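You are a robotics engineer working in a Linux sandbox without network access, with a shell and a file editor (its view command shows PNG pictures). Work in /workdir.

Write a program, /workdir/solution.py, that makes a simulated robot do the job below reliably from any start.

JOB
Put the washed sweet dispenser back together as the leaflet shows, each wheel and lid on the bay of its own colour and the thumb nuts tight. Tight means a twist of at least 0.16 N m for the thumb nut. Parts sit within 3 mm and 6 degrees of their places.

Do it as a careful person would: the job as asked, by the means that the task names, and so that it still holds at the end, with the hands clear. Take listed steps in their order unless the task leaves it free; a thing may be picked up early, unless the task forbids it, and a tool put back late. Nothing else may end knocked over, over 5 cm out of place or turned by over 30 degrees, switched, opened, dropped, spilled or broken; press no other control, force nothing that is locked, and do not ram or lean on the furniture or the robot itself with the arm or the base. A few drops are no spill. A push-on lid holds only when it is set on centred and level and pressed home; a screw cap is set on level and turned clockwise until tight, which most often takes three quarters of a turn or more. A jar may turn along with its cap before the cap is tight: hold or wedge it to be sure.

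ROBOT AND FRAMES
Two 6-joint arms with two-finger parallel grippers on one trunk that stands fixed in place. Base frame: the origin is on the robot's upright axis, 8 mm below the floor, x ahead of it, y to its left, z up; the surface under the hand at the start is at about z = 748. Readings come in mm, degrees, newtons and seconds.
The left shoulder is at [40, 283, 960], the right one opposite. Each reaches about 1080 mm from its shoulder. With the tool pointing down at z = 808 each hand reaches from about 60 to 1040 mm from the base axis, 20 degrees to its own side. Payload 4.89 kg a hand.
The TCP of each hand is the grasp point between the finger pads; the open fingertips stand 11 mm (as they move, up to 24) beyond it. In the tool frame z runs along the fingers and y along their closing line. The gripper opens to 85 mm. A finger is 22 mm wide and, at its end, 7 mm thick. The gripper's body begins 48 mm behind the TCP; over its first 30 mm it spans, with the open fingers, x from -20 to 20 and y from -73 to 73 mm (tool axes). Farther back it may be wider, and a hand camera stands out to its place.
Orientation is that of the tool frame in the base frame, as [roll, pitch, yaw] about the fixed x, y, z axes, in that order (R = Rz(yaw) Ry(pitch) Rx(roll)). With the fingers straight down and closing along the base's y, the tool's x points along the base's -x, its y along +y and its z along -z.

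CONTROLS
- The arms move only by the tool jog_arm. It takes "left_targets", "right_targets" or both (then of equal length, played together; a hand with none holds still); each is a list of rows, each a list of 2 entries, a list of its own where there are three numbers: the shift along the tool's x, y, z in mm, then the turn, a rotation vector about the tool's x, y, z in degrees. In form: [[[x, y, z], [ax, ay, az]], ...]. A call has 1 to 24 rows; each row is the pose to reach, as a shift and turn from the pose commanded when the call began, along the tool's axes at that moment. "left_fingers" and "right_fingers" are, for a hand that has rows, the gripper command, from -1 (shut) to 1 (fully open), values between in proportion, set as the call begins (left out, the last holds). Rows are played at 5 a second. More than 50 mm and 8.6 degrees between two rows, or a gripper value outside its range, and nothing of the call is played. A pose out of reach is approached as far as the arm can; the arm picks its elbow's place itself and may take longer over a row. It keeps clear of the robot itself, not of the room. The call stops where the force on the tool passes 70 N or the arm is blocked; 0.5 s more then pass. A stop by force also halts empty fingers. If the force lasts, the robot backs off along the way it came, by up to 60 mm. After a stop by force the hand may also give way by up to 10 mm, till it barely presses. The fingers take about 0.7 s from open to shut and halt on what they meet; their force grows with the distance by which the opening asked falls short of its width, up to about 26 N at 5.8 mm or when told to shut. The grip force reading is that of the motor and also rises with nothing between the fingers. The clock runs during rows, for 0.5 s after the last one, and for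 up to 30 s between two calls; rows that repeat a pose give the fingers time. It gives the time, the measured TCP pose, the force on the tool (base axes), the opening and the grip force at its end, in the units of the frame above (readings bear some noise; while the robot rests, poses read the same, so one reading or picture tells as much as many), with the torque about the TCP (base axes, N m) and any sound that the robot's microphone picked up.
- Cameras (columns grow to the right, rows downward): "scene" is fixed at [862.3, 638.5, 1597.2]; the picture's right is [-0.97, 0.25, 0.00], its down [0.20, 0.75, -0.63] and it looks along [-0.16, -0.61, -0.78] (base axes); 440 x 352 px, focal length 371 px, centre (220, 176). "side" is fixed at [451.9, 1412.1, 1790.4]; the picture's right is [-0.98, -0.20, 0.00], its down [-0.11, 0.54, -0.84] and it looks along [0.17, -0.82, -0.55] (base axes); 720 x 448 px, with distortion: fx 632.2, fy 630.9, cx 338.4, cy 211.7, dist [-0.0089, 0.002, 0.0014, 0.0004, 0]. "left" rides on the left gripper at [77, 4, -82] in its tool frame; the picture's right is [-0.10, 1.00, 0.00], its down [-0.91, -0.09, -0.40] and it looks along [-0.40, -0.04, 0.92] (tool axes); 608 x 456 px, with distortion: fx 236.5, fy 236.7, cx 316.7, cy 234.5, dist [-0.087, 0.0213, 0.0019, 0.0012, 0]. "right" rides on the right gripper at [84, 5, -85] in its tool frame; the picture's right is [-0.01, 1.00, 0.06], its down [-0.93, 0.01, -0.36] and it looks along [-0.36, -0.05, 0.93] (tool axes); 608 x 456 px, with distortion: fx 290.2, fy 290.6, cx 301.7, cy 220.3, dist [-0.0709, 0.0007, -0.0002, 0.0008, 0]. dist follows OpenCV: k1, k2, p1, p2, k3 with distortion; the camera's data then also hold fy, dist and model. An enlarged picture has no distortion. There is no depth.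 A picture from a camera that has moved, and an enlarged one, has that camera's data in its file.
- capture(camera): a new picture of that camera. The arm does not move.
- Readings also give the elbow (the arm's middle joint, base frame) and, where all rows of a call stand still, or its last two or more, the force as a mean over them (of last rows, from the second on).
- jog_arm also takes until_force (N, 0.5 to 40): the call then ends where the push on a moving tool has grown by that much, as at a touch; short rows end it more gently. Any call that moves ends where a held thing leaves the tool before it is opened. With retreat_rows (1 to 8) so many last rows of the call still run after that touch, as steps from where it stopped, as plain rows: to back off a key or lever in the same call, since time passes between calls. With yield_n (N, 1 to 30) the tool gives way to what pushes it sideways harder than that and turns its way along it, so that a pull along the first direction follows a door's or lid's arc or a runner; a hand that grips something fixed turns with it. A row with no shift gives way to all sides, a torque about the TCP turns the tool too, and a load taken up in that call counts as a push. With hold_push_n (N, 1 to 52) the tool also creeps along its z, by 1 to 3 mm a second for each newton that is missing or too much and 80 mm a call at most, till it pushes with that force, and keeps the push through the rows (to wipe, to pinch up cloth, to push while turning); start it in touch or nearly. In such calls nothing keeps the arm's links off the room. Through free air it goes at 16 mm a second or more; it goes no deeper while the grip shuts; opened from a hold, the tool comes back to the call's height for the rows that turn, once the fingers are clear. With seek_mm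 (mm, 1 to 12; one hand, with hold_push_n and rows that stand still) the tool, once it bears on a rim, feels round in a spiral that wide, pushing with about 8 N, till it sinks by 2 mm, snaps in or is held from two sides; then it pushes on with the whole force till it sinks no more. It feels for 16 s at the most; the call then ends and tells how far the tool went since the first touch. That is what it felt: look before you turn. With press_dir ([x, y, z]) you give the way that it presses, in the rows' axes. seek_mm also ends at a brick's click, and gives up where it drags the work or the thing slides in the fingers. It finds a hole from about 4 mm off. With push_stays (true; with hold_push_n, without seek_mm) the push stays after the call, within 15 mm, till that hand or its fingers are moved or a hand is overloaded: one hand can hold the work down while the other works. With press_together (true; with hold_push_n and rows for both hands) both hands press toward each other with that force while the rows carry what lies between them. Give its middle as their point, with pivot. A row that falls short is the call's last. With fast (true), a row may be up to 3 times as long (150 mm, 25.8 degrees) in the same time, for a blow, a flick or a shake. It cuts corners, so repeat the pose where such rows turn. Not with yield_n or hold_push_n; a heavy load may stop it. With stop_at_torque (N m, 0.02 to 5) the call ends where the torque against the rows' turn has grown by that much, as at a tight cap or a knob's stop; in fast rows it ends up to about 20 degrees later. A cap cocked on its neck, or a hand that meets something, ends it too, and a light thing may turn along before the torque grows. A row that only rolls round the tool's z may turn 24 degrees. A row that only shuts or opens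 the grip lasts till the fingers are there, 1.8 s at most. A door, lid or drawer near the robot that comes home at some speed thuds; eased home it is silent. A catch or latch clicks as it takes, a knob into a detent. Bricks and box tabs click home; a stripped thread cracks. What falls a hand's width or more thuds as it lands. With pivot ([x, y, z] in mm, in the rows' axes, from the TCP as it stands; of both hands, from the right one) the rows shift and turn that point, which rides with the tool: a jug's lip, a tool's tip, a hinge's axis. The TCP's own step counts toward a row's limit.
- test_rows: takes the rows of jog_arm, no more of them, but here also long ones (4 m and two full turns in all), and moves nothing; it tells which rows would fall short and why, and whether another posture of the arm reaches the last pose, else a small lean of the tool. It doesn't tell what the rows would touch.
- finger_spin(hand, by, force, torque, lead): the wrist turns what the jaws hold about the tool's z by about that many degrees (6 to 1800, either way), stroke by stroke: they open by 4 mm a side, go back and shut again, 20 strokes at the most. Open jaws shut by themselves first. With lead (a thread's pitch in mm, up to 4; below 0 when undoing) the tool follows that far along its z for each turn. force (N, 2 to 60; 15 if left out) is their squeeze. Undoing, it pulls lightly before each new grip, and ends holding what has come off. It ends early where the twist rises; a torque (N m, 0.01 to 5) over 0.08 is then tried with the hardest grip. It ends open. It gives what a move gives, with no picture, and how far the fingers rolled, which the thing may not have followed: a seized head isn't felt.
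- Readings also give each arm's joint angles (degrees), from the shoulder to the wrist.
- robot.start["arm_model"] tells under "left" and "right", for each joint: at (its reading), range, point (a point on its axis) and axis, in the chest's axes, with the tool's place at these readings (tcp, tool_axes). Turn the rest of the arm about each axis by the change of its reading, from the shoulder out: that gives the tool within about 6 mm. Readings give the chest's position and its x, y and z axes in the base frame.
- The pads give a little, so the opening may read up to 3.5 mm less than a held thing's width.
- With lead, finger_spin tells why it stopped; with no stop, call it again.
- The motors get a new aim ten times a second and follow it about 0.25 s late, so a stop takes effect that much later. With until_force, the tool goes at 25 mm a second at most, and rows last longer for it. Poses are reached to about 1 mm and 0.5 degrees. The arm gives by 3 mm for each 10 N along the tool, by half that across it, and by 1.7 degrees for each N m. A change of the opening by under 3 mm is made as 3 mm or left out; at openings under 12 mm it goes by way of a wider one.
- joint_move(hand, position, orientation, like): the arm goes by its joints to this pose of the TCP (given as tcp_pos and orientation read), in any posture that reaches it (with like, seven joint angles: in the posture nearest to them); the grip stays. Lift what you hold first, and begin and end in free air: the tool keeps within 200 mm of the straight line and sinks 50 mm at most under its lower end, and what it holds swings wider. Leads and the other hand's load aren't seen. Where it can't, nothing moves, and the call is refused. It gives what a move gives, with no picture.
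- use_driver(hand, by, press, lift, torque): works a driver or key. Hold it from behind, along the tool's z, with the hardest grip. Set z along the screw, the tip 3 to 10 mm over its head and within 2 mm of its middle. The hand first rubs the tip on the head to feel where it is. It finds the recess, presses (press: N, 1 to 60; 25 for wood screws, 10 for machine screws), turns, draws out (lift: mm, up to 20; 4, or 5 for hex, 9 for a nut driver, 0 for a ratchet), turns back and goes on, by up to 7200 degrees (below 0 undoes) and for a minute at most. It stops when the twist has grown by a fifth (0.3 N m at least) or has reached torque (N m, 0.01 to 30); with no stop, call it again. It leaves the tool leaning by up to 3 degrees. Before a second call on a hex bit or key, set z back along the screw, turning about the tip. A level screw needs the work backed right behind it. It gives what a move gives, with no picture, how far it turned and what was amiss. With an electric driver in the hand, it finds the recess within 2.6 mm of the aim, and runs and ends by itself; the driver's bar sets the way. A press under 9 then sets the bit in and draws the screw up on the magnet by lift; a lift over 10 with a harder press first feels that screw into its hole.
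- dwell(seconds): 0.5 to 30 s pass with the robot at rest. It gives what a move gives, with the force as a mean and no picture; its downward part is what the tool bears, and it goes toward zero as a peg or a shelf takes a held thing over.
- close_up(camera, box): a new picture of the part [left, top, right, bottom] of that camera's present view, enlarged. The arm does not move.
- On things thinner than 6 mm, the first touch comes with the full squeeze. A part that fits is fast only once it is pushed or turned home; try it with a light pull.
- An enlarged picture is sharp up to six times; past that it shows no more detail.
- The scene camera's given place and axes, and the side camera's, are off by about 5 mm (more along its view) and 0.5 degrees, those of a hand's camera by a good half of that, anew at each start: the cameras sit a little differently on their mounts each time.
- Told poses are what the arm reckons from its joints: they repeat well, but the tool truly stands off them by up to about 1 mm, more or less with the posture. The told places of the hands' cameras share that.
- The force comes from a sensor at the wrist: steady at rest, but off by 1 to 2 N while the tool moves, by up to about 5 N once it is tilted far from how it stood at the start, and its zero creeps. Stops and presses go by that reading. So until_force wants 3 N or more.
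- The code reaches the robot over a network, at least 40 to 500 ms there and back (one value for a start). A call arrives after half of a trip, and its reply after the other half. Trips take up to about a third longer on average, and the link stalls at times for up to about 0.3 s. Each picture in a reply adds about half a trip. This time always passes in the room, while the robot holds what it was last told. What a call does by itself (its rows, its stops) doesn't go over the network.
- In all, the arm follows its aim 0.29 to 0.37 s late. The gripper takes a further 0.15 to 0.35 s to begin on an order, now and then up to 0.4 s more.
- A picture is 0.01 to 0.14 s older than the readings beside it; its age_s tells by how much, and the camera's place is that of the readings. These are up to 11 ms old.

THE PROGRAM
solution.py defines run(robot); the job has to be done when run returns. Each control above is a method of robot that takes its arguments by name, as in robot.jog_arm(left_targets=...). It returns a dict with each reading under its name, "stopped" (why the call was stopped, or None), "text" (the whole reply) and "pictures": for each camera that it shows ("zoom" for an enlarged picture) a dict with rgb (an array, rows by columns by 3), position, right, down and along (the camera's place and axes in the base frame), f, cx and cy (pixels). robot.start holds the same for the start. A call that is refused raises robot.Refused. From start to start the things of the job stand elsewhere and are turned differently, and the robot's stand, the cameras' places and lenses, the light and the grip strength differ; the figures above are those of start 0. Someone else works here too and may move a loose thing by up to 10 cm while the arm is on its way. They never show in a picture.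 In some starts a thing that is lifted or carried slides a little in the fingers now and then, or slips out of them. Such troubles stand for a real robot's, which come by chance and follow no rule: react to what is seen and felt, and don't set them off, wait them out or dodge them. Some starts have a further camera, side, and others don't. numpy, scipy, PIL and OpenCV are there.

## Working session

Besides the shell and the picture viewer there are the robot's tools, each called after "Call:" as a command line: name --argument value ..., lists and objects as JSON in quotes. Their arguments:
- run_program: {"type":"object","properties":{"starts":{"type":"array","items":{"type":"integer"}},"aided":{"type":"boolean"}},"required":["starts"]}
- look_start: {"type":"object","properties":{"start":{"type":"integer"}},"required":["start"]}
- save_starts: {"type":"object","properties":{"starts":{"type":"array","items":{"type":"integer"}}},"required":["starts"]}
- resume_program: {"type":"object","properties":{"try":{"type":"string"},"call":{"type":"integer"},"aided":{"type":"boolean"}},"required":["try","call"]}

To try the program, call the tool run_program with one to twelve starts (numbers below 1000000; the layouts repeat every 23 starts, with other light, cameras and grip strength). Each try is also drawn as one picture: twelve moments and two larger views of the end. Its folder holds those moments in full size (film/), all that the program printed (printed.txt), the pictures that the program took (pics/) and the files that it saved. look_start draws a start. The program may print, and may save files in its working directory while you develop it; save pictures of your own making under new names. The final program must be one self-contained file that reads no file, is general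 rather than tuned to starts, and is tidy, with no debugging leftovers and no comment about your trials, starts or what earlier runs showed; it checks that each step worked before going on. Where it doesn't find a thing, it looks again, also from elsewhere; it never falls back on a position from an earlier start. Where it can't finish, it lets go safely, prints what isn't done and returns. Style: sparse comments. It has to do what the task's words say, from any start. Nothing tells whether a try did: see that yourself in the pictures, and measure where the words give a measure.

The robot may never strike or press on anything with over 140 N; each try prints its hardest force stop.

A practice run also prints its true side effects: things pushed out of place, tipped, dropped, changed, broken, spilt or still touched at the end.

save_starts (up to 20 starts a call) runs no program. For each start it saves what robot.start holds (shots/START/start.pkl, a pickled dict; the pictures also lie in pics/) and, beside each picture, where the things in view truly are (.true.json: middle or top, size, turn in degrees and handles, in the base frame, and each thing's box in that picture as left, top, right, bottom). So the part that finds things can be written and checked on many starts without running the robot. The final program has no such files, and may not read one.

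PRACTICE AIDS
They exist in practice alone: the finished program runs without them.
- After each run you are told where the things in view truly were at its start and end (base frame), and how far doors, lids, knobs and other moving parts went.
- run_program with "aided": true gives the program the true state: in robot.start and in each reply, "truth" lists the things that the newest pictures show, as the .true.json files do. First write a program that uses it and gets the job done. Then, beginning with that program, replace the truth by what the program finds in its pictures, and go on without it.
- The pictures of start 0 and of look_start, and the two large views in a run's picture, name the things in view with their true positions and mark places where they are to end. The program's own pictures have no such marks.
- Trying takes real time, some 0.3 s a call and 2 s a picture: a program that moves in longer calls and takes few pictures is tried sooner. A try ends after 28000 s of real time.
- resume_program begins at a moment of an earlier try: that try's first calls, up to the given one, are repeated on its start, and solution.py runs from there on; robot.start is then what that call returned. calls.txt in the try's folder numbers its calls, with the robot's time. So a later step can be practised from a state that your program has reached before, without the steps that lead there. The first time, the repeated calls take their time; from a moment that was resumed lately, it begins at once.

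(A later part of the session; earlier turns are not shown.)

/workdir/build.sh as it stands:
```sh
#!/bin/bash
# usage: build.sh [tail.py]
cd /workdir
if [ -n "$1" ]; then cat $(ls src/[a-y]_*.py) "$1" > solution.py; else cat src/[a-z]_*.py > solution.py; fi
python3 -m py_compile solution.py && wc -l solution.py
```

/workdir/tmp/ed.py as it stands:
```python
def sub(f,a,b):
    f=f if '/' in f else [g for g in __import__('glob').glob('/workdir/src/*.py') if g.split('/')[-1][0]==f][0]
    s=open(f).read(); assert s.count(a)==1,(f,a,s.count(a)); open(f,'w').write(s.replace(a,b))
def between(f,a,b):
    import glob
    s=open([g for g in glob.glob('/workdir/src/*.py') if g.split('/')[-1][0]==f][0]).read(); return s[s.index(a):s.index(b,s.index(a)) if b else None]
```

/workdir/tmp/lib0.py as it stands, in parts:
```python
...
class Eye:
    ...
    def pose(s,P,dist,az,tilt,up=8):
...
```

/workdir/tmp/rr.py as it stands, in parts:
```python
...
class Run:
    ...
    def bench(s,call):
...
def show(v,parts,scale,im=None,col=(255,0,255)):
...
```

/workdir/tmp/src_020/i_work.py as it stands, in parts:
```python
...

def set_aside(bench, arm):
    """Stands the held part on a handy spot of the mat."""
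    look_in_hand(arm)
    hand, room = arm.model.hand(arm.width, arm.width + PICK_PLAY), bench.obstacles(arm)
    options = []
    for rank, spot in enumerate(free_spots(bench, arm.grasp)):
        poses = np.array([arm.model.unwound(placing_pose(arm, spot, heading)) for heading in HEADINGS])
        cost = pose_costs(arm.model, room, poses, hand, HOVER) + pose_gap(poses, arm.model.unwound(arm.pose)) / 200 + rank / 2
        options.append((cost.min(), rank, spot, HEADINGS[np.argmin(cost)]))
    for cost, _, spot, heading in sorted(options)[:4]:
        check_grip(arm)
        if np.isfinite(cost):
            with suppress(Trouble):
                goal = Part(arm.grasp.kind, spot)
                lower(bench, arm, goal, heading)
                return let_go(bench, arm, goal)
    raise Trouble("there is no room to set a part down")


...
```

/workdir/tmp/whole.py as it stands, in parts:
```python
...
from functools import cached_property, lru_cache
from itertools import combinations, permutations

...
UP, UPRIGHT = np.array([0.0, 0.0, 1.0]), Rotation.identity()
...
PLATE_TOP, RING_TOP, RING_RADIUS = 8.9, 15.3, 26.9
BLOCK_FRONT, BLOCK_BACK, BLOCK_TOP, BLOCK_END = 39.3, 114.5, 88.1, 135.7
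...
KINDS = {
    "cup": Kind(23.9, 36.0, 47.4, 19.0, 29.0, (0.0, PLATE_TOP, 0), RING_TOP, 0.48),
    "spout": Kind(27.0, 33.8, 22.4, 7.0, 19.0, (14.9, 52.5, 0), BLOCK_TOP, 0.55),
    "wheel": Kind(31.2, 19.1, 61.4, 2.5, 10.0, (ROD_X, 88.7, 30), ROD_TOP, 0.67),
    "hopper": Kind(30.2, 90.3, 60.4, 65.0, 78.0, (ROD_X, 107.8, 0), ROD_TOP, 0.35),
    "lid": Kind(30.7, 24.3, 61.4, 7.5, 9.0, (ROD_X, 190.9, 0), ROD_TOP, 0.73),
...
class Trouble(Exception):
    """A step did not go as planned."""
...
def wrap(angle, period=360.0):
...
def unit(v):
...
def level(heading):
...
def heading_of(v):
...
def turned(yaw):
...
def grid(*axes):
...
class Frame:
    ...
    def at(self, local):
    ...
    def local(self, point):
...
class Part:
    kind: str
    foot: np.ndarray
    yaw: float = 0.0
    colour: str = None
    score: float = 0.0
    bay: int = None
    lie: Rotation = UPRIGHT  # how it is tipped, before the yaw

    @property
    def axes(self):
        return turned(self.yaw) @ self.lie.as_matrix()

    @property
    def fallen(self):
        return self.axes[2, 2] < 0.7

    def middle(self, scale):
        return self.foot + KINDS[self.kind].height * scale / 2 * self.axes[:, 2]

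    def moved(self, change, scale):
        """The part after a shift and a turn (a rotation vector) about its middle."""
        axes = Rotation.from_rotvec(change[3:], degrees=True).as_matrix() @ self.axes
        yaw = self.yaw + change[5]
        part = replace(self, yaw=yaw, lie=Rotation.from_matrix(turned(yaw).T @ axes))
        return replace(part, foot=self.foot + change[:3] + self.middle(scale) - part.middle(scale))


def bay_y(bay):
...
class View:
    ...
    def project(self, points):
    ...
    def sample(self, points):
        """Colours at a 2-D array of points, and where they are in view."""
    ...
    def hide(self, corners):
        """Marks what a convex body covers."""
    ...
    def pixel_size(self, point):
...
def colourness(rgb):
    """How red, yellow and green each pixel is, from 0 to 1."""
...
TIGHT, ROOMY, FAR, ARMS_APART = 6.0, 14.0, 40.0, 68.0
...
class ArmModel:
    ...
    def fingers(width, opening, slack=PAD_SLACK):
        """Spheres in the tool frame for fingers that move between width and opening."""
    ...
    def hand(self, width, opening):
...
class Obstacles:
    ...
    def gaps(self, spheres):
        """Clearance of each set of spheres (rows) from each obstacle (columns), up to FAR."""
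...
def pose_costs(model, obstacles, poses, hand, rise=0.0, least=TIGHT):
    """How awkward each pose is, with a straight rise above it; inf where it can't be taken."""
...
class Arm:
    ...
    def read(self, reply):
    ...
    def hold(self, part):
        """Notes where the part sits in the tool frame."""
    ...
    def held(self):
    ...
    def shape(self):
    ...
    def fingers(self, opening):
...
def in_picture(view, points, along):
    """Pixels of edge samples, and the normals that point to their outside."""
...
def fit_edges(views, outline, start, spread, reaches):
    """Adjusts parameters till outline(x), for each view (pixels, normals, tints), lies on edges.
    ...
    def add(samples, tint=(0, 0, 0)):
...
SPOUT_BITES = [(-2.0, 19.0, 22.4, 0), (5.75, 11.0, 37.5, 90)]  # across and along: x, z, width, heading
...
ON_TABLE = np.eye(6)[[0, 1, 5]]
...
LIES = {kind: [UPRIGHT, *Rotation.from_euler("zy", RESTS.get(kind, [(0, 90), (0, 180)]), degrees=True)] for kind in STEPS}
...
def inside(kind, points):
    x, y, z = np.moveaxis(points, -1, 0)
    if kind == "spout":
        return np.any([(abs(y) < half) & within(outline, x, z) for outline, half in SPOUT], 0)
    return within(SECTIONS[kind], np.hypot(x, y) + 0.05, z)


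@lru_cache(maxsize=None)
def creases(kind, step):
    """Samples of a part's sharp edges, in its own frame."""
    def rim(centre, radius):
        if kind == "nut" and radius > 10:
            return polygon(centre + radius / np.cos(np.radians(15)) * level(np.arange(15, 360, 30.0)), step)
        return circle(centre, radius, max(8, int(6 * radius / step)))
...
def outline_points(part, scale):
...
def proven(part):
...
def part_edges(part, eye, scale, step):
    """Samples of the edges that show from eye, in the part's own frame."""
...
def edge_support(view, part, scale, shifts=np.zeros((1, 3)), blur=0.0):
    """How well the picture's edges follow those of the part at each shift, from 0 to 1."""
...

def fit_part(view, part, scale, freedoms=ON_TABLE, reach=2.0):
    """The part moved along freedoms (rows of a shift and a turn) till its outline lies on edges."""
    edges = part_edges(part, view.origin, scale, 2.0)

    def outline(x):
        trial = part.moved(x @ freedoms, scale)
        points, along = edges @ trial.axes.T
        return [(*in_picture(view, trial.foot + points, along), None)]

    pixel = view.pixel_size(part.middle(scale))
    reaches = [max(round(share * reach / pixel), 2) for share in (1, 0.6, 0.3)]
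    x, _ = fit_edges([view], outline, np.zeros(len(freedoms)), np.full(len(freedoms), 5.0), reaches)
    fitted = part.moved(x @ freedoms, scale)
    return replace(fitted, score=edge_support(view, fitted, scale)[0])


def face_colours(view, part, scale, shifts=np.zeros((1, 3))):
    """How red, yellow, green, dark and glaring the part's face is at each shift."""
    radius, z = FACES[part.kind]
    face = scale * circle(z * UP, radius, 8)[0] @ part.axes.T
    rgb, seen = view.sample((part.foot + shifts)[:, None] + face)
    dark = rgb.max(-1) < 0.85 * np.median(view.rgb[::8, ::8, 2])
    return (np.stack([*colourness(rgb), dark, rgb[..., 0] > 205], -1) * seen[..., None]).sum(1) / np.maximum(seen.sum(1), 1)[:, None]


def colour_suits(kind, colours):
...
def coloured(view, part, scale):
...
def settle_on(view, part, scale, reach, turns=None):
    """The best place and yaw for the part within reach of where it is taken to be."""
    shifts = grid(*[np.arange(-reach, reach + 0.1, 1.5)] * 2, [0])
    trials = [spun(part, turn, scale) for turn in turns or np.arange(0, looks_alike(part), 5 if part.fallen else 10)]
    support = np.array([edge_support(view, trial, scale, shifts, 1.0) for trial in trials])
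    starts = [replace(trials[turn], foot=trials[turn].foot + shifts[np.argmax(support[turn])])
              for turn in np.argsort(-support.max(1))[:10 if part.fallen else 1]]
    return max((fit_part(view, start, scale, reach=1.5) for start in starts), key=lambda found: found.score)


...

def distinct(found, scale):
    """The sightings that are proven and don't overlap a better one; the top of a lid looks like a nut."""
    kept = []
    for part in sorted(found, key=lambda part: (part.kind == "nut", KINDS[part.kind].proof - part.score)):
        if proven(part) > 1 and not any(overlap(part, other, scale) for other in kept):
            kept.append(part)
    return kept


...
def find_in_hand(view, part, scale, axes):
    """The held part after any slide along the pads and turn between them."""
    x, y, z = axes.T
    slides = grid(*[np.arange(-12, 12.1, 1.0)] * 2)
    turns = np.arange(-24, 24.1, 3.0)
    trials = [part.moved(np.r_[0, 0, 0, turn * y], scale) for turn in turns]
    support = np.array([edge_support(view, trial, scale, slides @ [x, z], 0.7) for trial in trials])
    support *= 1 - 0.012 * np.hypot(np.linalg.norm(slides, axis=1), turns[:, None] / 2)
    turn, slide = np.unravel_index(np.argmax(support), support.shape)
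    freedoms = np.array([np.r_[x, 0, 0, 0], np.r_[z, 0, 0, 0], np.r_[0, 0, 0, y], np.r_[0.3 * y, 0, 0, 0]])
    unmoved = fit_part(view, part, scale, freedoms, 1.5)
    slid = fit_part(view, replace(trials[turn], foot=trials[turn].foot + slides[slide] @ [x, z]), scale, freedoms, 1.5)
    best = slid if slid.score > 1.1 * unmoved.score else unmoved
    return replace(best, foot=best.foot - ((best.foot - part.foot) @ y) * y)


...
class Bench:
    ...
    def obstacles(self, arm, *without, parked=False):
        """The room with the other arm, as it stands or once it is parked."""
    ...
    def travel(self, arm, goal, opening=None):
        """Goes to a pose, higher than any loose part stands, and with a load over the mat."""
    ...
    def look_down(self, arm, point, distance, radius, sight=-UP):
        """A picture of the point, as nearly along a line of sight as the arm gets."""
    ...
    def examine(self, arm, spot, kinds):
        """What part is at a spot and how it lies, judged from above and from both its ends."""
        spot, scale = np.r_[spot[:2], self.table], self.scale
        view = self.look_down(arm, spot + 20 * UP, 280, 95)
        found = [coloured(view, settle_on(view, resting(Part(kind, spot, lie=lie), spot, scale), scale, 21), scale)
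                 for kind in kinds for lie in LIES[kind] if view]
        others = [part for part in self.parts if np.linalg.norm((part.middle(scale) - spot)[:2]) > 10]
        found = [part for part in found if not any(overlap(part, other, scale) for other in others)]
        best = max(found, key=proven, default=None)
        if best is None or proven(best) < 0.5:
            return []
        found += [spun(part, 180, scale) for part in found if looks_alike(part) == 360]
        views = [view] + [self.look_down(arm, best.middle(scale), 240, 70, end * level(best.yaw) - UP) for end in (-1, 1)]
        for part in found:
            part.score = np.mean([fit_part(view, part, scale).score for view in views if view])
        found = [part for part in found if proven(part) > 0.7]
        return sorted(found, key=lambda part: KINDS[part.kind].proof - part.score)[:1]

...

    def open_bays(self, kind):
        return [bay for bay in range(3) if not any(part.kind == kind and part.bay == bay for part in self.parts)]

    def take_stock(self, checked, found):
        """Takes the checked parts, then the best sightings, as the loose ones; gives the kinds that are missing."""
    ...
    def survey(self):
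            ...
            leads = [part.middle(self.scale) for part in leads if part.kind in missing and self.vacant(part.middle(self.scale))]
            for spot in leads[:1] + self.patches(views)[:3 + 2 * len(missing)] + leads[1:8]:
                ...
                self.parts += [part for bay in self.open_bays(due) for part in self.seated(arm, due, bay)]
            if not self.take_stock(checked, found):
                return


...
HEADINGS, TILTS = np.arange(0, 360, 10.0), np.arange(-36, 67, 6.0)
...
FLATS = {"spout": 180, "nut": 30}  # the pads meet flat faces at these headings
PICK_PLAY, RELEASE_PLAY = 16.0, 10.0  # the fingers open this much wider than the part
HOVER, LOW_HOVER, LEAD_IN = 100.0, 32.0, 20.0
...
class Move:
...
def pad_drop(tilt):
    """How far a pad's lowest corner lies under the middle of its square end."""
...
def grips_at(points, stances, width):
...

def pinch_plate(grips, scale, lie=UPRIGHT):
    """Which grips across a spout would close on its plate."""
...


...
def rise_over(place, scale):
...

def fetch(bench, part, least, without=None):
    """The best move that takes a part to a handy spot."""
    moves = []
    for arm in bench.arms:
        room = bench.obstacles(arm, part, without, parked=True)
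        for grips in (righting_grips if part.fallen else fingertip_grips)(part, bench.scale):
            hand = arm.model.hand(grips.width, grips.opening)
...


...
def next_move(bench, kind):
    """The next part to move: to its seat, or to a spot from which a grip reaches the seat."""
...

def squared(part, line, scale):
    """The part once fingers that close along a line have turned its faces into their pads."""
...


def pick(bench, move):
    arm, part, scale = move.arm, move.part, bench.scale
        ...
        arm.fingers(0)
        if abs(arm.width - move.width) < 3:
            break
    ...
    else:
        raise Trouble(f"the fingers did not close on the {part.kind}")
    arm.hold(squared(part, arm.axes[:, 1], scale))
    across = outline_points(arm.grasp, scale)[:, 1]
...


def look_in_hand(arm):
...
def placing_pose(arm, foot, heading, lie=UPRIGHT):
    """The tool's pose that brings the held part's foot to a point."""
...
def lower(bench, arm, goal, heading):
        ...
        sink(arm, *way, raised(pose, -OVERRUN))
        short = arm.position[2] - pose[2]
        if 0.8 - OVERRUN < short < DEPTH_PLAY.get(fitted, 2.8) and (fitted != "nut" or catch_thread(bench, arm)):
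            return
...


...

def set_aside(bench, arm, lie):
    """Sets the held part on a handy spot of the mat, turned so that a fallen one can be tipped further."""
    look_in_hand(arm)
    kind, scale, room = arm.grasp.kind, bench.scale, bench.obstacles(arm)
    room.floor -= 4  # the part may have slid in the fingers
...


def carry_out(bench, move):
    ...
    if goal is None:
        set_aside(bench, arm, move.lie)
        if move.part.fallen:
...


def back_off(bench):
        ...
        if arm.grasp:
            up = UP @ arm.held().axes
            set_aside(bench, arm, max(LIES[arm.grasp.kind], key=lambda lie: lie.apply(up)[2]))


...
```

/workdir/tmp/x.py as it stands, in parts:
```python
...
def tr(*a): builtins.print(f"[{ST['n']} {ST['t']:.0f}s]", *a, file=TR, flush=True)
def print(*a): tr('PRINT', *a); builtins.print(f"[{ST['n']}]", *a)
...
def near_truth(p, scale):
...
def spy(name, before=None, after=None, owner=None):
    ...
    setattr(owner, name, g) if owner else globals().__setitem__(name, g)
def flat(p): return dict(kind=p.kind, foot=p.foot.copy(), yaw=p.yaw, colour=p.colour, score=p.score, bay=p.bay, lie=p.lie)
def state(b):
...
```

View /workdir/a.png

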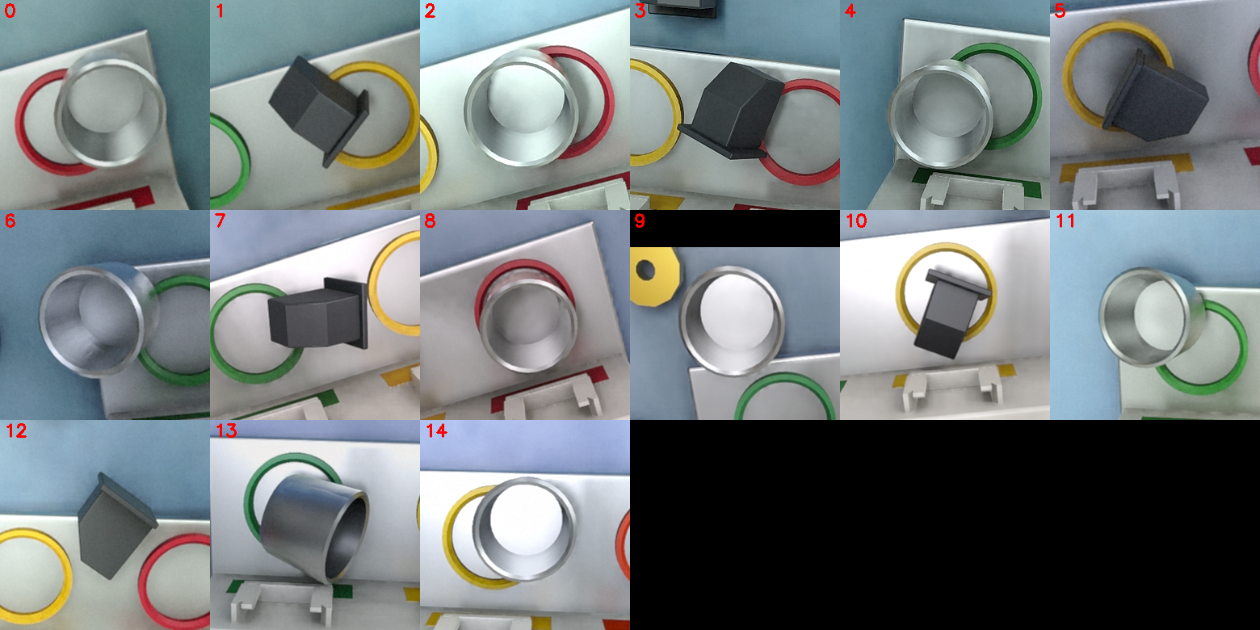

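```bash
cd /workdir && cp -r src tmp/src_030 && cd tmp && cat > e20.py <<'E'
from ed import *
sub('f',between('f','def fit_part(','def face_colours'),'''def fit_part(views, part, scale, freedoms=ON_TABLE, reach=2.0):
    """The part moved along freedoms (rows of a shift and a turn) till its outline lies on edges."""
    edges = [part_edges(part, view.origin, scale, 2.0) for view in views]

    def outline(x):
        trial = part.moved(x @ freedoms, scale)
        return [(*in_picture(view, trial.foot + points @ trial.axes.T, along @ trial.axes.T), None)
                for view, (points, along) in zip(views, edges)]

    pixel = views[0].pixel_size(part.middle(scale))
    reaches = [max(round(share * reach / pixel), 2) for share in (1, 0.6, 0.3)]
    x, _ = fit_edges(views, outline, np.zeros(len(freedoms)), np.full(len(freedoms), 5.0), reaches)
    fitted = part.moved(x @ freedoms, scale)
    return replace(fitted, score=np.mean([edge_support(view, fitted, scale) for view in views]))


''')
sub('f','fit_part(view, start, scale, reach=1.5)','fit_part([view], start, scale, reach=1.5)')
sub('f','unmoved = fit_part(view,','unmoved = fit_part([view],')
sub('f','slid = fit_part(view,','slid = fit_part([view],')
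sub('g','fit_part(view, part, scale).score','fit_part([view], part, scale).score')
sub('f','def distinct(found','''def find_astray(views, kind, scale, middles, rng):
    """The part, turned in any way and with its middle near one of these points, that suits all views best."""
    def tried(part, turn, shifts, blur):
        part = part.moved(np.r_[0, 0, 0, turn], scale)
        support = np.mean([edge_support(view, part, scale, shifts, blur) for view in views], 0)
        return replace(part, foot=part.foot + shifts[np.argmax(support)], score=support.max())

    model = Part(kind, middles.mean(0) - KINDS[kind].height * scale / 2 * UP, astray=True)
    shifts = middles - middles.mean(0)
    shifts = shifts[np.mean([colour_suits(kind, face_colours(view, model, scale, shifts)) for view in views], 0) > 0.6]
    if not len(shifts):
        return model
    turns = Rotation.from_quat(rng.normal(size=(800 if kind == "spout" else 120, 4))).as_rotvec(degrees=True)
    found = [tried(model, turn, shifts, 2.0) for turn in turns]
    for count, wobble, step in ((24, 10, 2.0), (12, 7, 1.5), (6, 4, 1.0)):
        shifts = step * grid(*[np.arange(-2, 3)] * 3)
        found = [max((tried(part, turn, shifts, step) for turn in [np.zeros(3), *rng.normal(0, wobble, (14, 3))]), key=proven)
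                 for part in sorted(found, key=proven)[-count:]]
    return max((coloured(views[0], fit_part(views, part, scale, np.eye(6)), scale) for part in found), key=proven)


def distinct(found''')
sub('a','''before the yaw
''','''before the yaw
    astray: bool = False  # dropped onto the dispenser
''')
sub('a','return self.axes[2, 2] < 0.7','return self.astray or self.axes[2, 2] < 0.7')
sub('g','    def open_bays(','''    def perches(self, arm, kind, bay):
        """Where the middle of a part may be that has dropped onto a bay."""
        points = self.base.at(grid(np.arange(-50, BLOCK_BACK, 4.0), bay_y(bay) + np.arange(-56, 57, 4.0), np.arange(12, 140, 4.0)))
        room, size = self.room(arm), max(KINDS[kind].radius, KINDS[kind].height / 2)
        here, below = (room.gaps(np.c_[points - drop * UP, np.zeros(len(points))][:, None]).min(1) for drop in (0, size))
        return points[(here > 3) & (below < 3)]

    def strays(self, arm, kind, bay):
        """The part that has dropped onto a bay, if one has."""
        sights = [lean * level(self.base.yaw + side) - UP for lean, side in ((1, -45), (0.25, 0), (1, 45))]
        views = [view for sight in sights if (view := self.look_down(arm, self.base.at([25, bay_y(bay), 45]), 280, 105, sight))]
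        for view in views:
            for part in self.parts:
                if part.kind == kind:
                    view.hide(outline_points(part, self.scale))
        found = [find_astray(views, kind, self.scale, self.perches(arm, kind, bay), self.rng)] if len(views) > 1 else []
        return [part for part in found if proven(part) > 0.8]

    def open_bays(''')
E
python3 e20.py; cat > t28.py <<'E'
from rr import *
import time,sys
from multiprocessing import Pool
np.set_printoptions(suppress=True,precision=1)
cases=pickle.load(open('plate_cases.pkl','rb'))
def job(a):
    n,bay,kind=a
    R=Run(f'031_start{n}'); P=[r for r in R.rec if r[0]=='plate' and r[2]==bay]; b=R.bench(P[0][1])
    V=[R.view(r[1],b) for r in P]; arm=V[0][1]; V=[v[2] for v in V]
    for v in V:
        for p in b.parts:
            if p.kind==kind: v.hide(outline_points(p,b.scale))
    t=time.process_time(); M=b.perches(arm,kind,bay); p=find_astray(V,kind,b.scale,M,np.random.default_rng(int(sys.argv[1])))
    T=[c[2] for c in cases if c[0]==n and kind in c[2]['name'] and abs(b.base.local(np.array(c[2]['centre']))[1]-bay_y(bay))<60]
    s=f"{n} {bay} {kind} {len(M)} {time.process_time()-t:.0f}s proven {proven(p):.2f} at {b.base.local(p.middle(b.scale))} tilt {np.degrees(np.arccos(p.axes[2,2])):.0f}"+''.join(f" | TRUE err {np.linalg.norm(p.middle(b.scale)+(5.75*p.axes[:,0] if kind=='spout' else 0)-t['centre']):.1f} tilt {t['tilt']}" for t in T)
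    u=V[1].project(p.middle(b.scale)).astype(int).clip(0,[607,455]); im=np.pad(show(V[1],[p],b.scale),((150,150),(150,150),(0,0)))[u[1]+20:u[1]+280,u[0]+20:u[0]+280]
    return bool(T),proven(p),s,cv2.resize(im,(210,210))
out=Pool(os.cpu_count()).map(job,[(n,bay,k) for n in (0,2,3,7,8,10,11,13) for bay in range(3) for k in('cup','spout')],1)
for o in out:
    if o[0]: print(o[2])
neg=sorted([o for o in out if not o[0]],key=lambda o:-o[1])
for o in neg[:6]: print('NEG',o[2])
ims=[o[3] for o in out if o[0]]+[o[3] for o in neg[:6]]; ims=ims[:24]
while len(ims)%6: ims.append(ims[0]*0)
cv2.imwrite('/workdir/a.png',np.vstack([np.hstack(ims[i:i+6]) for i in range(0,len(ims),6)]))
E
nproc; time OMP_NUM_THREADS=1 python3 t28.py 0 2>&1 | tail -30
```

```text
2
0 0 cup 6972 12s proven 1.52 at [-11.1 111.1  33.1] tilt 0 | TRUE err 0.9 tilt 0
0 1 spout 8332 9s proven 1.23 at [-21.6 -22.7  32. ] tilt 1 | TRUE err 0.3 tilt 0
2 0 cup 6972 13s proven 1.48 at [-9.7 77.1 32.8] tilt 0 | TRUE err 2.0 tilt 0
3 0 spout 8178 17s proven 1.20 at [-17.6  59.   29.5] tilt 25 | TRUE err 1.3 tilt 26
3 1 spout 8330 13s proven 0.70 at [-14.7  57.7  25.6] tilt 157 | TRUE err 4.9 tilt 26
3 2 cup 7476 13s proven 1.53 at [   3.8 -109.8   33.4] tilt 0 | TRUE err 1.6 tilt 0
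7 1 spout 8332 17s proven 0.47 at [ 3.3 -1.7 21.4] tilt 110 | TRUE err 25.9 tilt 90
7 2 cup 6972 12s proven 1.32 at [ -16.9 -125.    30.2] tilt 13 | TRUE err 0.6 tilt 13
8 0 cup 8162 15s proven 1.47 at [ 0.3 91.1 26.7] tilt 0 | TRUE err 1.6 tilt 0
8 1 spout 9520 16s proven 0.51 at [-10.5 -45.4  11.5] tilt 112 | TRUE err 25.0 tilt 25
8 2 spout 9367 22s proven 1.16 at [ -4.8 -62.4  33.7] tilt 26 | TRUE err 1.2 tilt 25
10 1 spout 9036 10s proven 1.02 at [14.  -3.8 29.5] tilt 165 | TRUE err 1.0 tilt 14
10 2 cup 8175 15s proven 1.51 at [ -56.9 -108.    17.9] tilt 0 | TRUE err 0.8 tilt 0
11 0 spout 9368 11s proven 1.10 at [-26.2  39.6  20.1] tilt 90 | TRUE err 0.7 tilt 90
11 1 spout 9520 7s proven 1.18 at [-26.2  39.3  20. ] tilt 89 | TRUE err 0.5 tilt 90
11 2 cup 8162 14s proven 1.55 at [ -23.5 -110.8   32.7] tilt 19 | TRUE err 0.7 tilt 19
13 1 cup 8324 15s proven 1.66 at [-11.4  16.9  33.3] tilt 0 | TRUE err 0.7 tilt 0
13 2 cup 8152 15s proven 1.40 at [  5.2 -79.4  34.6] tilt 66 | TRUE err 0.9 tilt 66
NEG 10 0 cup 8175 15s proven 1.04 at [-3.1 93.7 18.1] tilt 166
NEG 13 0 cup 8152 15s proven 1.00 at [ 0.6 91.1 18.4] tilt 161
NEG 10 0 spout 8900 8s proven 0.95 at [-58.3  48.9  15.1] tilt 179
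NEG 0 2 cup 6972 12s proven 0.93 at [ -0.8 -89.8  11.3] tilt 162
NEG 11 1 cup 8314 14s proven 0.89 at [-0.3  0.2  9.4] tilt 160
NEG 11 0 cup 8162 14s proven 0.89 at [-0.6 90.7  8.1] tilt 162
real	5m35.558s
user	10m28.027s
sys	0m18.410s
```

View /workdir/a.png

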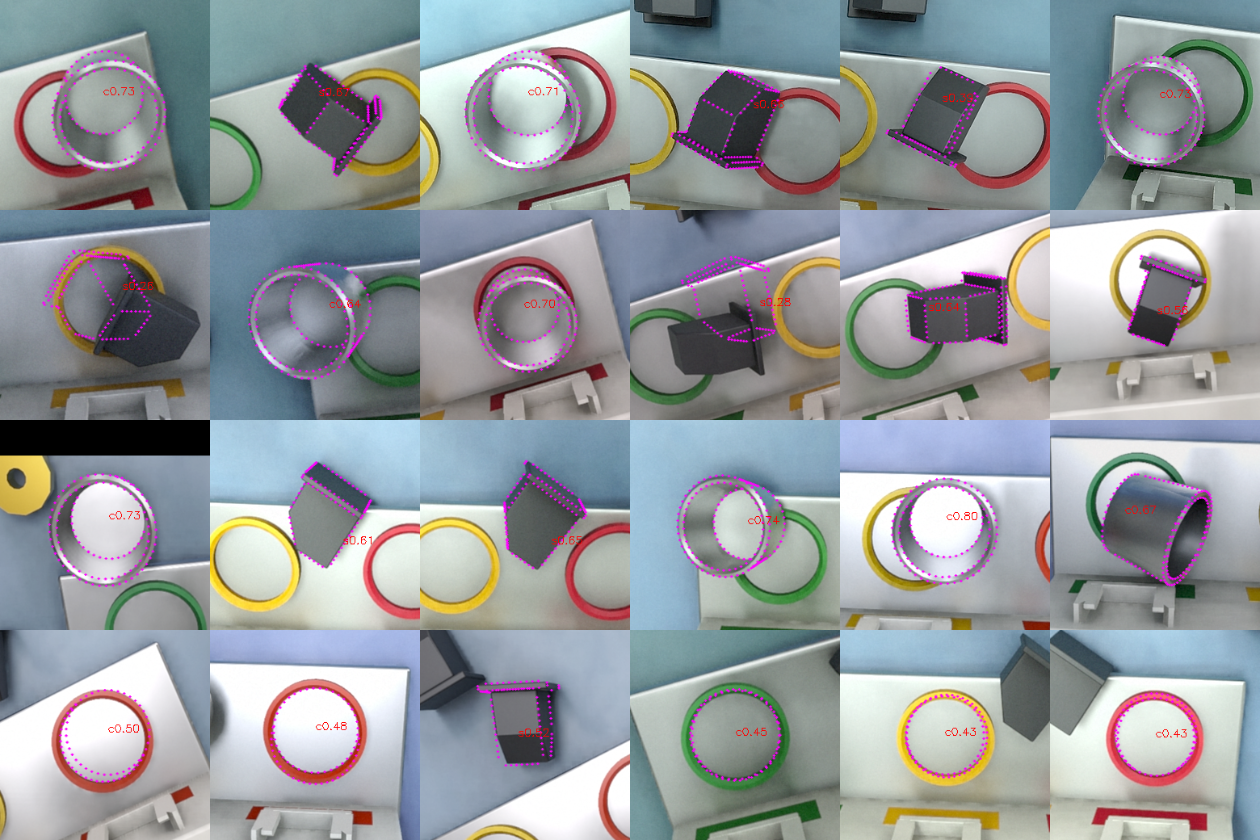

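```bash
cd /workdir && grep -n "astray" src/*.py | cut -c1-140
```

```text
src/a_geometry.py:127:    astray: bool = False  # dropped onto the dispenser
src/a_geometry.py:135:        return self.astray or self.axes[2, 2] < 0.7
src/f_parts.py:189:def find_astray(views, kind, scale, middles, rng):
src/f_parts.py:196:    model = Part(kind, middles.mean(0) - KINDS[kind].height * scale / 2 * UP, astray=True)
src/g_bench.py:241:        found = [find_astray(views, kind, self.scale, self.perches(arm, kind, bay), self.rng)] if len(views) > 1 else []
```

```bash
cd /workdir/tmp && cat > e21.py <<'E'
from ed import *
sub('f',between('f','    model = Part(kind, middles.mean(0)','    return max((coloured(views[0]'),'''    if kind == "spout":
        samples = [view.sample(middles[:, None] + grid(*[[-5, 0, 5]] * 3)) for view in views]
        middles = middles[np.argsort(sum(np.where(seen, rgb.max(-1), 150).sum(1) for rgb, seen in samples))[:400]]
    model = Part(kind, middles.mean(0) - KINDS[kind].height * scale / 2 * UP, astray=True)
    turns = Rotation.from_quat(rng.normal(size=(2000 if kind == "spout" else 150, 4))).as_rotvec(degrees=True)
    found = [tried(model, turn, middles - middles.mean(0), 2.0) for turn in turns]
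    for count, wobble, step in ((24, 10, 2.0), (12, 7, 1.5), (6, 4, 1.0)):
        shifts, turns = step * grid(*[np.arange(-2, 3)] * 3), [np.zeros(3), *rng.normal(0, wobble, (14, 3))]
        found = [max((tried(part, turn, shifts, step) for turn in turns + list(180 * part.axes.T)), key=proven)
                 for part in sorted(found, key=proven)[-count:]]
''')
sub('g',between('g','        found = [find_astray(','    def open_bays('),'''        if len(views) < 2:
            return []
        part = find_astray(views, kind, self.scale, self.perches(arm, kind, bay), self.rng)
        x, y, z = arm.base.local(outline_points(part, self.scale)).T
        in_plate = (x > -30) & (abs(y) < BLOCK_END - 3) & (z < PLATE_TOP - 3)
        return [part] if proven(part) > 0.85 and not in_plate.any() else []

''')
sub('h','def fetch(bench','''def snatching_grips(part, scale):
    """Sets of grips round the middle of a part that lies anyhow."""
    middle = part.middle(scale) + (SPOUT_BITES[1][0] * scale * part.axes[:, 0] if part.kind == "spout" else 0)
    tilts, depths = grid(np.arange(-48, 49, 6.0), [9, 4, -1]).T
    for heading in HEADINGS:
        across = (outline_points(part, scale) - middle) @ level(part.yaw + heading + 90)
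        width, stances = np.ptp(across), np.c_[np.full(len(tilts), heading), tilts]
        centre = (middle - part.foot) @ turned(part.yaw) + (across.min() + width / 2) * level(heading + 90)
        grips = grips_at(centre + (pad_drop(tilts) - depths)[:, None] * UP, stances, width)
        turn = squaring_turn(part, level(part.yaw + heading + 90))
        strain = (tilts / 36) ** 2 + turn @ turn / 50 + (9 - depths) ** 2 / 10
        yield Move(strain, None, part, grips, width, min(width + RELEASE_PLAY, 85), 2 * LOW_HOVER)


def fetch(bench''')
sub('h','''    moves = []
    for arm in bench.arms:
        room = bench.obstacles(arm, part, without, parked=True)
        for grips in (righting_grips if part.fallen else fingertip_grips)(part, bench.scale):''','''    moves, choices = [], snatching_grips if part.astray else righting_grips if part.fallen else fingertip_grips
    for arm in bench.arms:
        room = bench.obstacles(arm, part, without, parked=True)
        for grips in choices(part, bench.scale):''')
sub('h','def pinch_plate(','''def squaring_turn(part, line):
    """The turn by which fingers that close along a line bring the part's faces into their pads."""
    heading = heading_of(line @ part.axes)
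    faces = [level(heading - wrap(heading, min(FLATS.get(part.kind, 1e-6), 90))), UP, -UP] @ part.axes.T
    face = faces[np.argmax(faces @ line)]
    return unit(np.cross(face, line)) * np.degrees(np.arccos(min(face @ line, 1)))


def pinch_plate(''')
sub('i',between('i','def squared(','def pick('),'')
sub('i','arm.hold(squared(part, arm.axes[:, 1], scale))','arm.hold(part.moved(np.r_[0, 0, 0, squaring_turn(part, arm.axes[:, 1])], scale))')
sub('i','if abs(arm.width - move.width) < 3:','if abs(arm.width - move.width) < 3 or part.astray and arm.width > 10:')
sub('i','''        short = arm.position[2] - pose[2]
        if 0.8''','''        short = 0.0 if arm.grasp.astray else arm.position[2] - pose[2]
        if 0.8''')
sub('i','set_aside(bench, arm, move.lie)','set_aside(bench, arm, None if move.part.astray else move.lie)')
sub('i','''def set_aside(bench, arm, lie):
    """Sets the held part on a handy spot of the mat, turned so that a fallen one can be tipped further."""
    look_in_hand(arm)
''','''def set_aside(bench, arm, lie=None):
    """Sets the held part on a handy spot of the mat, turned so that a fallen one can be tipped further."""
    look_in_hand(arm)
    if lie is None:
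        lie = max(LIES[arm.grasp.kind], key=lambda lie: lie.apply(UP @ arm.held().axes)[2])
        lie = lie if lie.apply(UP @ arm.held().axes)[2] > 0.95 else arm.held().lie
''')
sub('i','''            up = UP @ arm.held().axes
            set_aside(bench, arm, max(LIES[arm.grasp.kind], key=lambda lie: lie.apply(up)[2]))
''','''            set_aside(bench, arm)
''')
E
python3 e21.py; python3 - <<'E'
s=open('/workdir/tmp/t28.py').read()
s=s.replace("    u=V[1].project","    x,y,z=arm.base.local(outline_points(p,b.scale)).T; s+=' SUNK' if ((x > -30) & (abs(y) < BLOCK_END - 3) & (z < PLATE_TOP - 3)).any() else ''\n    if T and proven(p)>.85:\n        b.parts.append(p); m=fetch(b,p,TIGHT); s+=f' grip {m.cost:.0f} {m.grip} w {m.width:.0f}'\n    u=V[1].project")
s=s.replace("for bay in range(3) for k in('cup','spout')]","for bay in range(3) for k in('cup','spout') if k=='spout' or n in (0,10,11,13)]")
open('/workdir/tmp/t28.py','w').write(s)
E
time OMP_NUM_THREADS=1 python3 t28.py 1 2>&1 | tail -30
```

```text
0 0 cup 6972 16s proven 1.53 at [-11.1 111.1  33.1] tilt 0 | TRUE err 0.9 tilt 0 grip 0 [ -1.    0.5  32.3 160.   -6. ] w 47
0 1 spout 8332 15s proven 0.57 at [-3.6 -0.2 18.5] tilt 93 | TRUE err 32.4 tilt 0 SUNK
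3 0 spout 8178 14s proven 1.20 at [-17.6  59.   29.5] tilt 25 | TRUE err 1.3 tilt 26 grip 12 [  2.1 -15.4  29.4 250.  -48. ] w 44
3 1 spout 8330 14s proven 1.30 at [-17.6  58.9  29.6] tilt 26 | TRUE err 1.3 tilt 26 grip 12 [  2.1 -15.5  29.3 250.  -48. ] w 44
7 1 spout 8332 13s proven 0.47 at [-0.2  2.4 21.6] tilt 129 | TRUE err 24.6 tilt 90 SUNK
8 1 spout 9520 13s proven 0.54 at [-10.2 -46.1  10.1] tilt 111 | TRUE err 25.6 tilt 25 SUNK
8 2 spout 9367 13s proven 1.16 at [ -4.8 -62.4  33.7] tilt 26 | TRUE err 1.2 tilt 25 grip 15 [ 11.4   5.6  27.7  90.  -24. ] w 45
10 1 spout 9036 13s proven 1.28 at [14.  -3.5 30.7] tilt 14 | TRUE err 0.6 tilt 14 grip 7 [ -3.6  13.9  31.4 110.  -24. ] w 30
10 2 cup 8175 17s proven 1.20 at [ -55.4 -109.    18. ] tilt 174 | TRUE err 2.5 tilt 0 SUNK grip 4 [ -5.    3.6  -0.7 120.  -36. ] w 44
11 0 spout 9368 13s proven 1.12 at [-26.2  39.6  20.2] tilt 89 | TRUE err 0.7 tilt 90 grip 7 [ -0.8  17.3  22.2  30.  -18. ] w 33
11 1 spout 9520 13s proven 1.18 at [-26.2  39.3  20. ] tilt 89 | TRUE err 0.5 tilt 90 grip 6 [  1.6  17.1  22.5 210.   18. ] w 30
11 2 cup 8162 17s proven 1.55 at [ -23.5 -110.8   32.7] tilt 19 | TRUE err 0.7 tilt 19 grip 1 [  5.   -4.2  30.  310.   -6. ] w 42
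13 1 cup 8324 19s proven 1.67 at [-11.4  16.9  33.3] tilt 0 | TRUE err 0.7 tilt 0 grip 1 [  0.3   2.4  32.2  80.  -12. ] w 44
13 2 cup 8152 20s proven 1.40 at [  5.2 -79.4  34.6] tilt 66 | TRUE err 0.9 tilt 66 grip 12 [-13.7  -9.   22.6 290.  -24. ] w 47
NEG 10 0 cup 8175 17s proven 1.04 at [-0.1 92.4 18.1] tilt 154 SUNK
NEG 13 0 cup 8152 19s proven 1.01 at [-0.1 91.4  6.7] tilt 166 SUNK
NEG 0 2 cup 6972 16s proven 0.94 at [ -0.9 -89.7  11.5] tilt 161 SUNK
NEG 10 0 spout 8900 14s proven 0.92 at [-58.1  49.4  14.9] tilt 177
NEG 11 1 cup 8314 17s proven 0.89 at [-2.2 -0.5  8.5] tilt 158 SUNK
NEG 11 0 cup 8162 17s proven 0.89 at [-1.  91.   9.1] tilt 162 SUNK
real	4m47.045s
user	9m11.263s
sys	0m13.958s
```

```bash
cd /workdir/tmp && cat > e22.py <<'E'
from ed import *
sub('f',between('f','    if kind == "spout":\n        samples','def distinct('),'''    for view in views if kind in ("cup", "spout", "hopper") else ():
        view.hidden |= cv2.dilate(np.uint8(np.max(colourness(view.smooth), 0) > 0.3), np.ones((5, 5), np.uint8))
    if kind == "spout":
        samples = [view.sample(middles[:, None] + grid(*[[-5, 0, 5]] * 3)) for view in views]
        middles = middles[np.argsort(sum(np.where(seen, rgb.max(-1), 150).sum(1) for rgb, seen in samples))[:300]]
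    model = Part(kind, middles.mean(0) - KINDS[kind].height * scale / 2 * UP, astray=True)
    turns = Rotation.from_quat(rng.normal(size=(2000 if kind == "spout" else 200, 4))).as_rotvec(degrees=True)
    found = [tried(model, turn, middles - middles.mean(0), 2.0) for turn in turns]
    for count, wobble, step in ((30, 10, 2.0), (15, 7, 1.5), (6, 4, 1.0)):
        shifts, turns = step * grid(*[np.arange(-2, 3)] * 3), [np.zeros(3), *rng.normal(0, wobble, (14, 3))]
        found = [max((tried(part, turn, shifts, step) for turn in turns), key=proven)
                 for part in sorted(found, key=proven)[-count:]]
    found += [tried(part, 180 * axis, shifts, 1.0) for part in found for axis in part.axes.T]
    return coloured(views[0], max((fit_part(views, part, scale, np.eye(6)) for part in found), key=proven), scale)


''')
sub('g',between('g','        if len(views) < 2:\n            return []','    def open_bays('),'''        found = [find_astray(views, kind, self.scale, self.perches(arm, kind, bay), self.rng)] if views[1:] else []
        return [part for part in found if proven(part) > 0.85]

''')
E
python3 e22.py; time OMP_NUM_THREADS=1 python3 t28.py 1 2>&1 | tail -30
```

```text
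0 0 cup 6972 20s proven 1.55 at [-11.1 111.1  33.1] tilt 0 | TRUE err 0.9 tilt 0 grip 0 [ -1.2   0.1  32.3 170.   -6. ] w 47
0 1 spout 8332 14s proven 1.11 at [-21.5 -22.7  32. ] tilt 1 | TRUE err 0.4 tilt 0 grip 1 [  3.2   0.1  33.5 180.  -12. ] w 33
3 0 spout 8178 14s proven 1.22 at [-17.7  59.   29.5] tilt 25 | TRUE err 1.2 tilt 26 grip 13 [  2.6 -15.1  29.3 250.  -48. ] w 45
3 1 spout 8330 15s proven 1.31 at [-17.6  58.9  29.7] tilt 26 | TRUE err 1.3 tilt 26 grip 12 [  2.3 -15.5  29.3 250.  -48. ] w 44
7 1 spout 8332 14s proven 1.08 at [14.  21.8 26. ] tilt 90 | TRUE err 0.8 tilt 90 grip 10 [ 12.2   1.9  19.6 240.  -42. ] w 45
8 1 spout 9520 14s proven 0.56 at [-10.6 -45.1  10.9] tilt 112 | TRUE err 25.5 tilt 25 SUNK
8 2 spout 9367 14s proven 1.18 at [ -4.8 -62.4  33.7] tilt 25 | TRUE err 1.2 tilt 25 grip 14 [ 11.3   4.1  27.5  90.  -18. ] w 44
10 1 spout 9036 14s proven 1.25 at [13.9 -3.5 30.7] tilt 14 | TRUE err 0.6 tilt 14 grip 7 [ -5.1  13.5  31.3 120.  -24. ] w 31
10 2 cup 8175 26s proven 1.53 at [ -56.7 -108.1   18. ] tilt 0 | TRUE err 0.9 tilt 0 grip 4 [ -5.4   4.3  32.5 140.  -36. ] w 44
11 0 spout 9368 15s proven 1.12 at [-26.2  39.6  20.3] tilt 90 | TRUE err 0.7 tilt 90 grip 7 [ -0.8  17.3  22.2 210.   18. ] w 33
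11 1 spout 9520 14s proven 1.16 at [-26.2  39.3  20. ] tilt 89 | TRUE err 0.5 tilt 90 grip 6 [  1.6  17.1  22.5  30.  -18. ] w 30
11 2 cup 8162 25s proven 1.55 at [ -23.5 -110.8   32.7] tilt 19 | TRUE err 0.7 tilt 19 grip 1 [ -2.6   6.   30.  100.   -6. ] w 42
13 1 cup 8324 24s proven 1.64 at [-11.3  16.9  33.3] tilt 0 | TRUE err 0.7 tilt 0 grip 1 [  0.    2.4  32.3  80.  -12. ] w 44
13 2 cup 8152 24s proven 1.29 at [  5.2 -79.3  34.7] tilt 66 | TRUE err 0.9 tilt 66 grip 13 [ 11.1  11.7  22.3 130.  -18. ] w 48
NEG 10 0 spout 8900 15s proven 1.29 at [-58.3  49.1  17. ] tilt 0
NEG 13 0 cup 8152 25s proven 1.10 at [-16.7  96.8  30.2] tilt 95
NEG 0 1 cup 7124 22s proven 1.06 at [-17.8  50.2  20.1] tilt 108 SUNK
NEG 11 0 cup 8162 26s proven 0.93 at [-17.9 101.2  18.3] tilt 110 SUNK
NEG 11 1 cup 8314 26s proven 0.91 at [-15.2  -7.2  10.9] tilt 110 SUNK
NEG 0 2 cup 6972 22s proven 0.90 at [-12.2 -92.5   4.7] tilt 108 SUNK
real	5m36.026s
user	10m40.240s
sys	0m17.813s
```

```bash
cd /workdir/tmp && cat > e23.py <<'E'
from ed import *
sub('g',between('g','    def strays(','    def open_bays('),'''    def strays(self, arm, kind, least):
        """The part that has dropped onto the dispenser, if one shows with so much support."""
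        sights, found = [lean * level(self.base.yaw + side) - UP for lean, side in ((1, -45), (0.25, 0), (1, 45))], []
        for bay in range(3):
            views = [self.look_down(arm, self.base.at([25, bay_y(bay), 45]), 290, 105, sight) for sight in sights]
            views = [view for view in views if view]
            for view, part in product(views, self.parts):
                if part.kind == kind:
                    view.hide(outline_points(part, self.scale))
            if len(views) > 1:
                found.append(find_astray(views, kind, self.scale, self.perches(arm, kind, bay), self.rng))
        return sorted((part for part in found if part.score > least), key=proven)[-1:]

''')
sub('a','combinations, permutations','combinations, permutations, product')
sub('g','''            if not self.take_stock(checked, found):''','''            if due in self.take_stock(checked, found):
                checked += self.strays(arm, due, 0.55 - 0.05 * round_)
            if not self.take_stock(checked, found):''')
E
python3 e23.py; cd ..; cat >> tmp/x_trace.py <<'E'
def on_astray(r, views, kind, scale, *a):
    b = ST['bench']; REC.append(('astray', ST['n'], kind, flat(r), state(b), ST['truth']))
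    tr('  ASTRAY', kind, f'{r.score:.2f}', b.base.local(r.middle(scale)), 'tilt', round(np.degrees(np.arccos(r.axes[2, 2]))), near_truth(r, scale))
spy('find_astray', after=on_astray)
E
sed -i 's/bay=p.bay, lie=p.lie)/bay=p.bay, lie=p.lie, astray=p.astray)/' tmp/x_trace.py
cat > tmp/b_drop2.py <<'E'
plain_lower, DROPS = lower, set()
def lower(b, arm, goal, heading):
    key = (goal.kind, len(b.open_bays(goal.kind)))
    if goal.kind == 'wheel': raise KeyboardInterrupt
    if goal.bay is None or key in DROPS or key in (('cup', 3),): return plain_lower(b, arm, goal, heading)
    DROPS.add(key); rng = np.random.default_rng(int(abs(arm.position[0]) * 100))
    for _ in range(200):
        foot = goal.foot + rise_over(goal, b.scale) * UP + rng.uniform(15, 50) * level(rng.uniform(0, 360))
        pose = placing_pose(arm, foot, heading + rng.uniform(-40, 40))
        pose[4] += rng.choice([0, 0, 25, -25])
        if b.base.local(foot)[0] > -25 and np.isfinite(pose_costs(arm.model, b.obstacles(arm), pose[None], np.concatenate([arm.shape(), arm.model.hand(arm.width + 14, arm.width + 14)]), least=6))[0]: break
    else: return plain_lower(b, arm, goal, heading)
    b.travel(arm, pose); arm.grasp = None; arm.fingers(arm.width + 14)
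    tr('DROPPED', goal.kind, b.base.local(foot))
    raise Trouble('drop')
plain_assemble = assemble
def assemble(b):
    global STEPS
    for kind in STEPS[:2]:
        for _ in range(12):
            if b.open_bays(kind): carry_out(b, next_move(b, kind))
    STEPS = STEPS[:2]
E
cat tmp/x_trace.py tmp/b_drop2.py > tmp/x.py; ./build.sh tmp/x.py
```

```text
2085 solution.py
```

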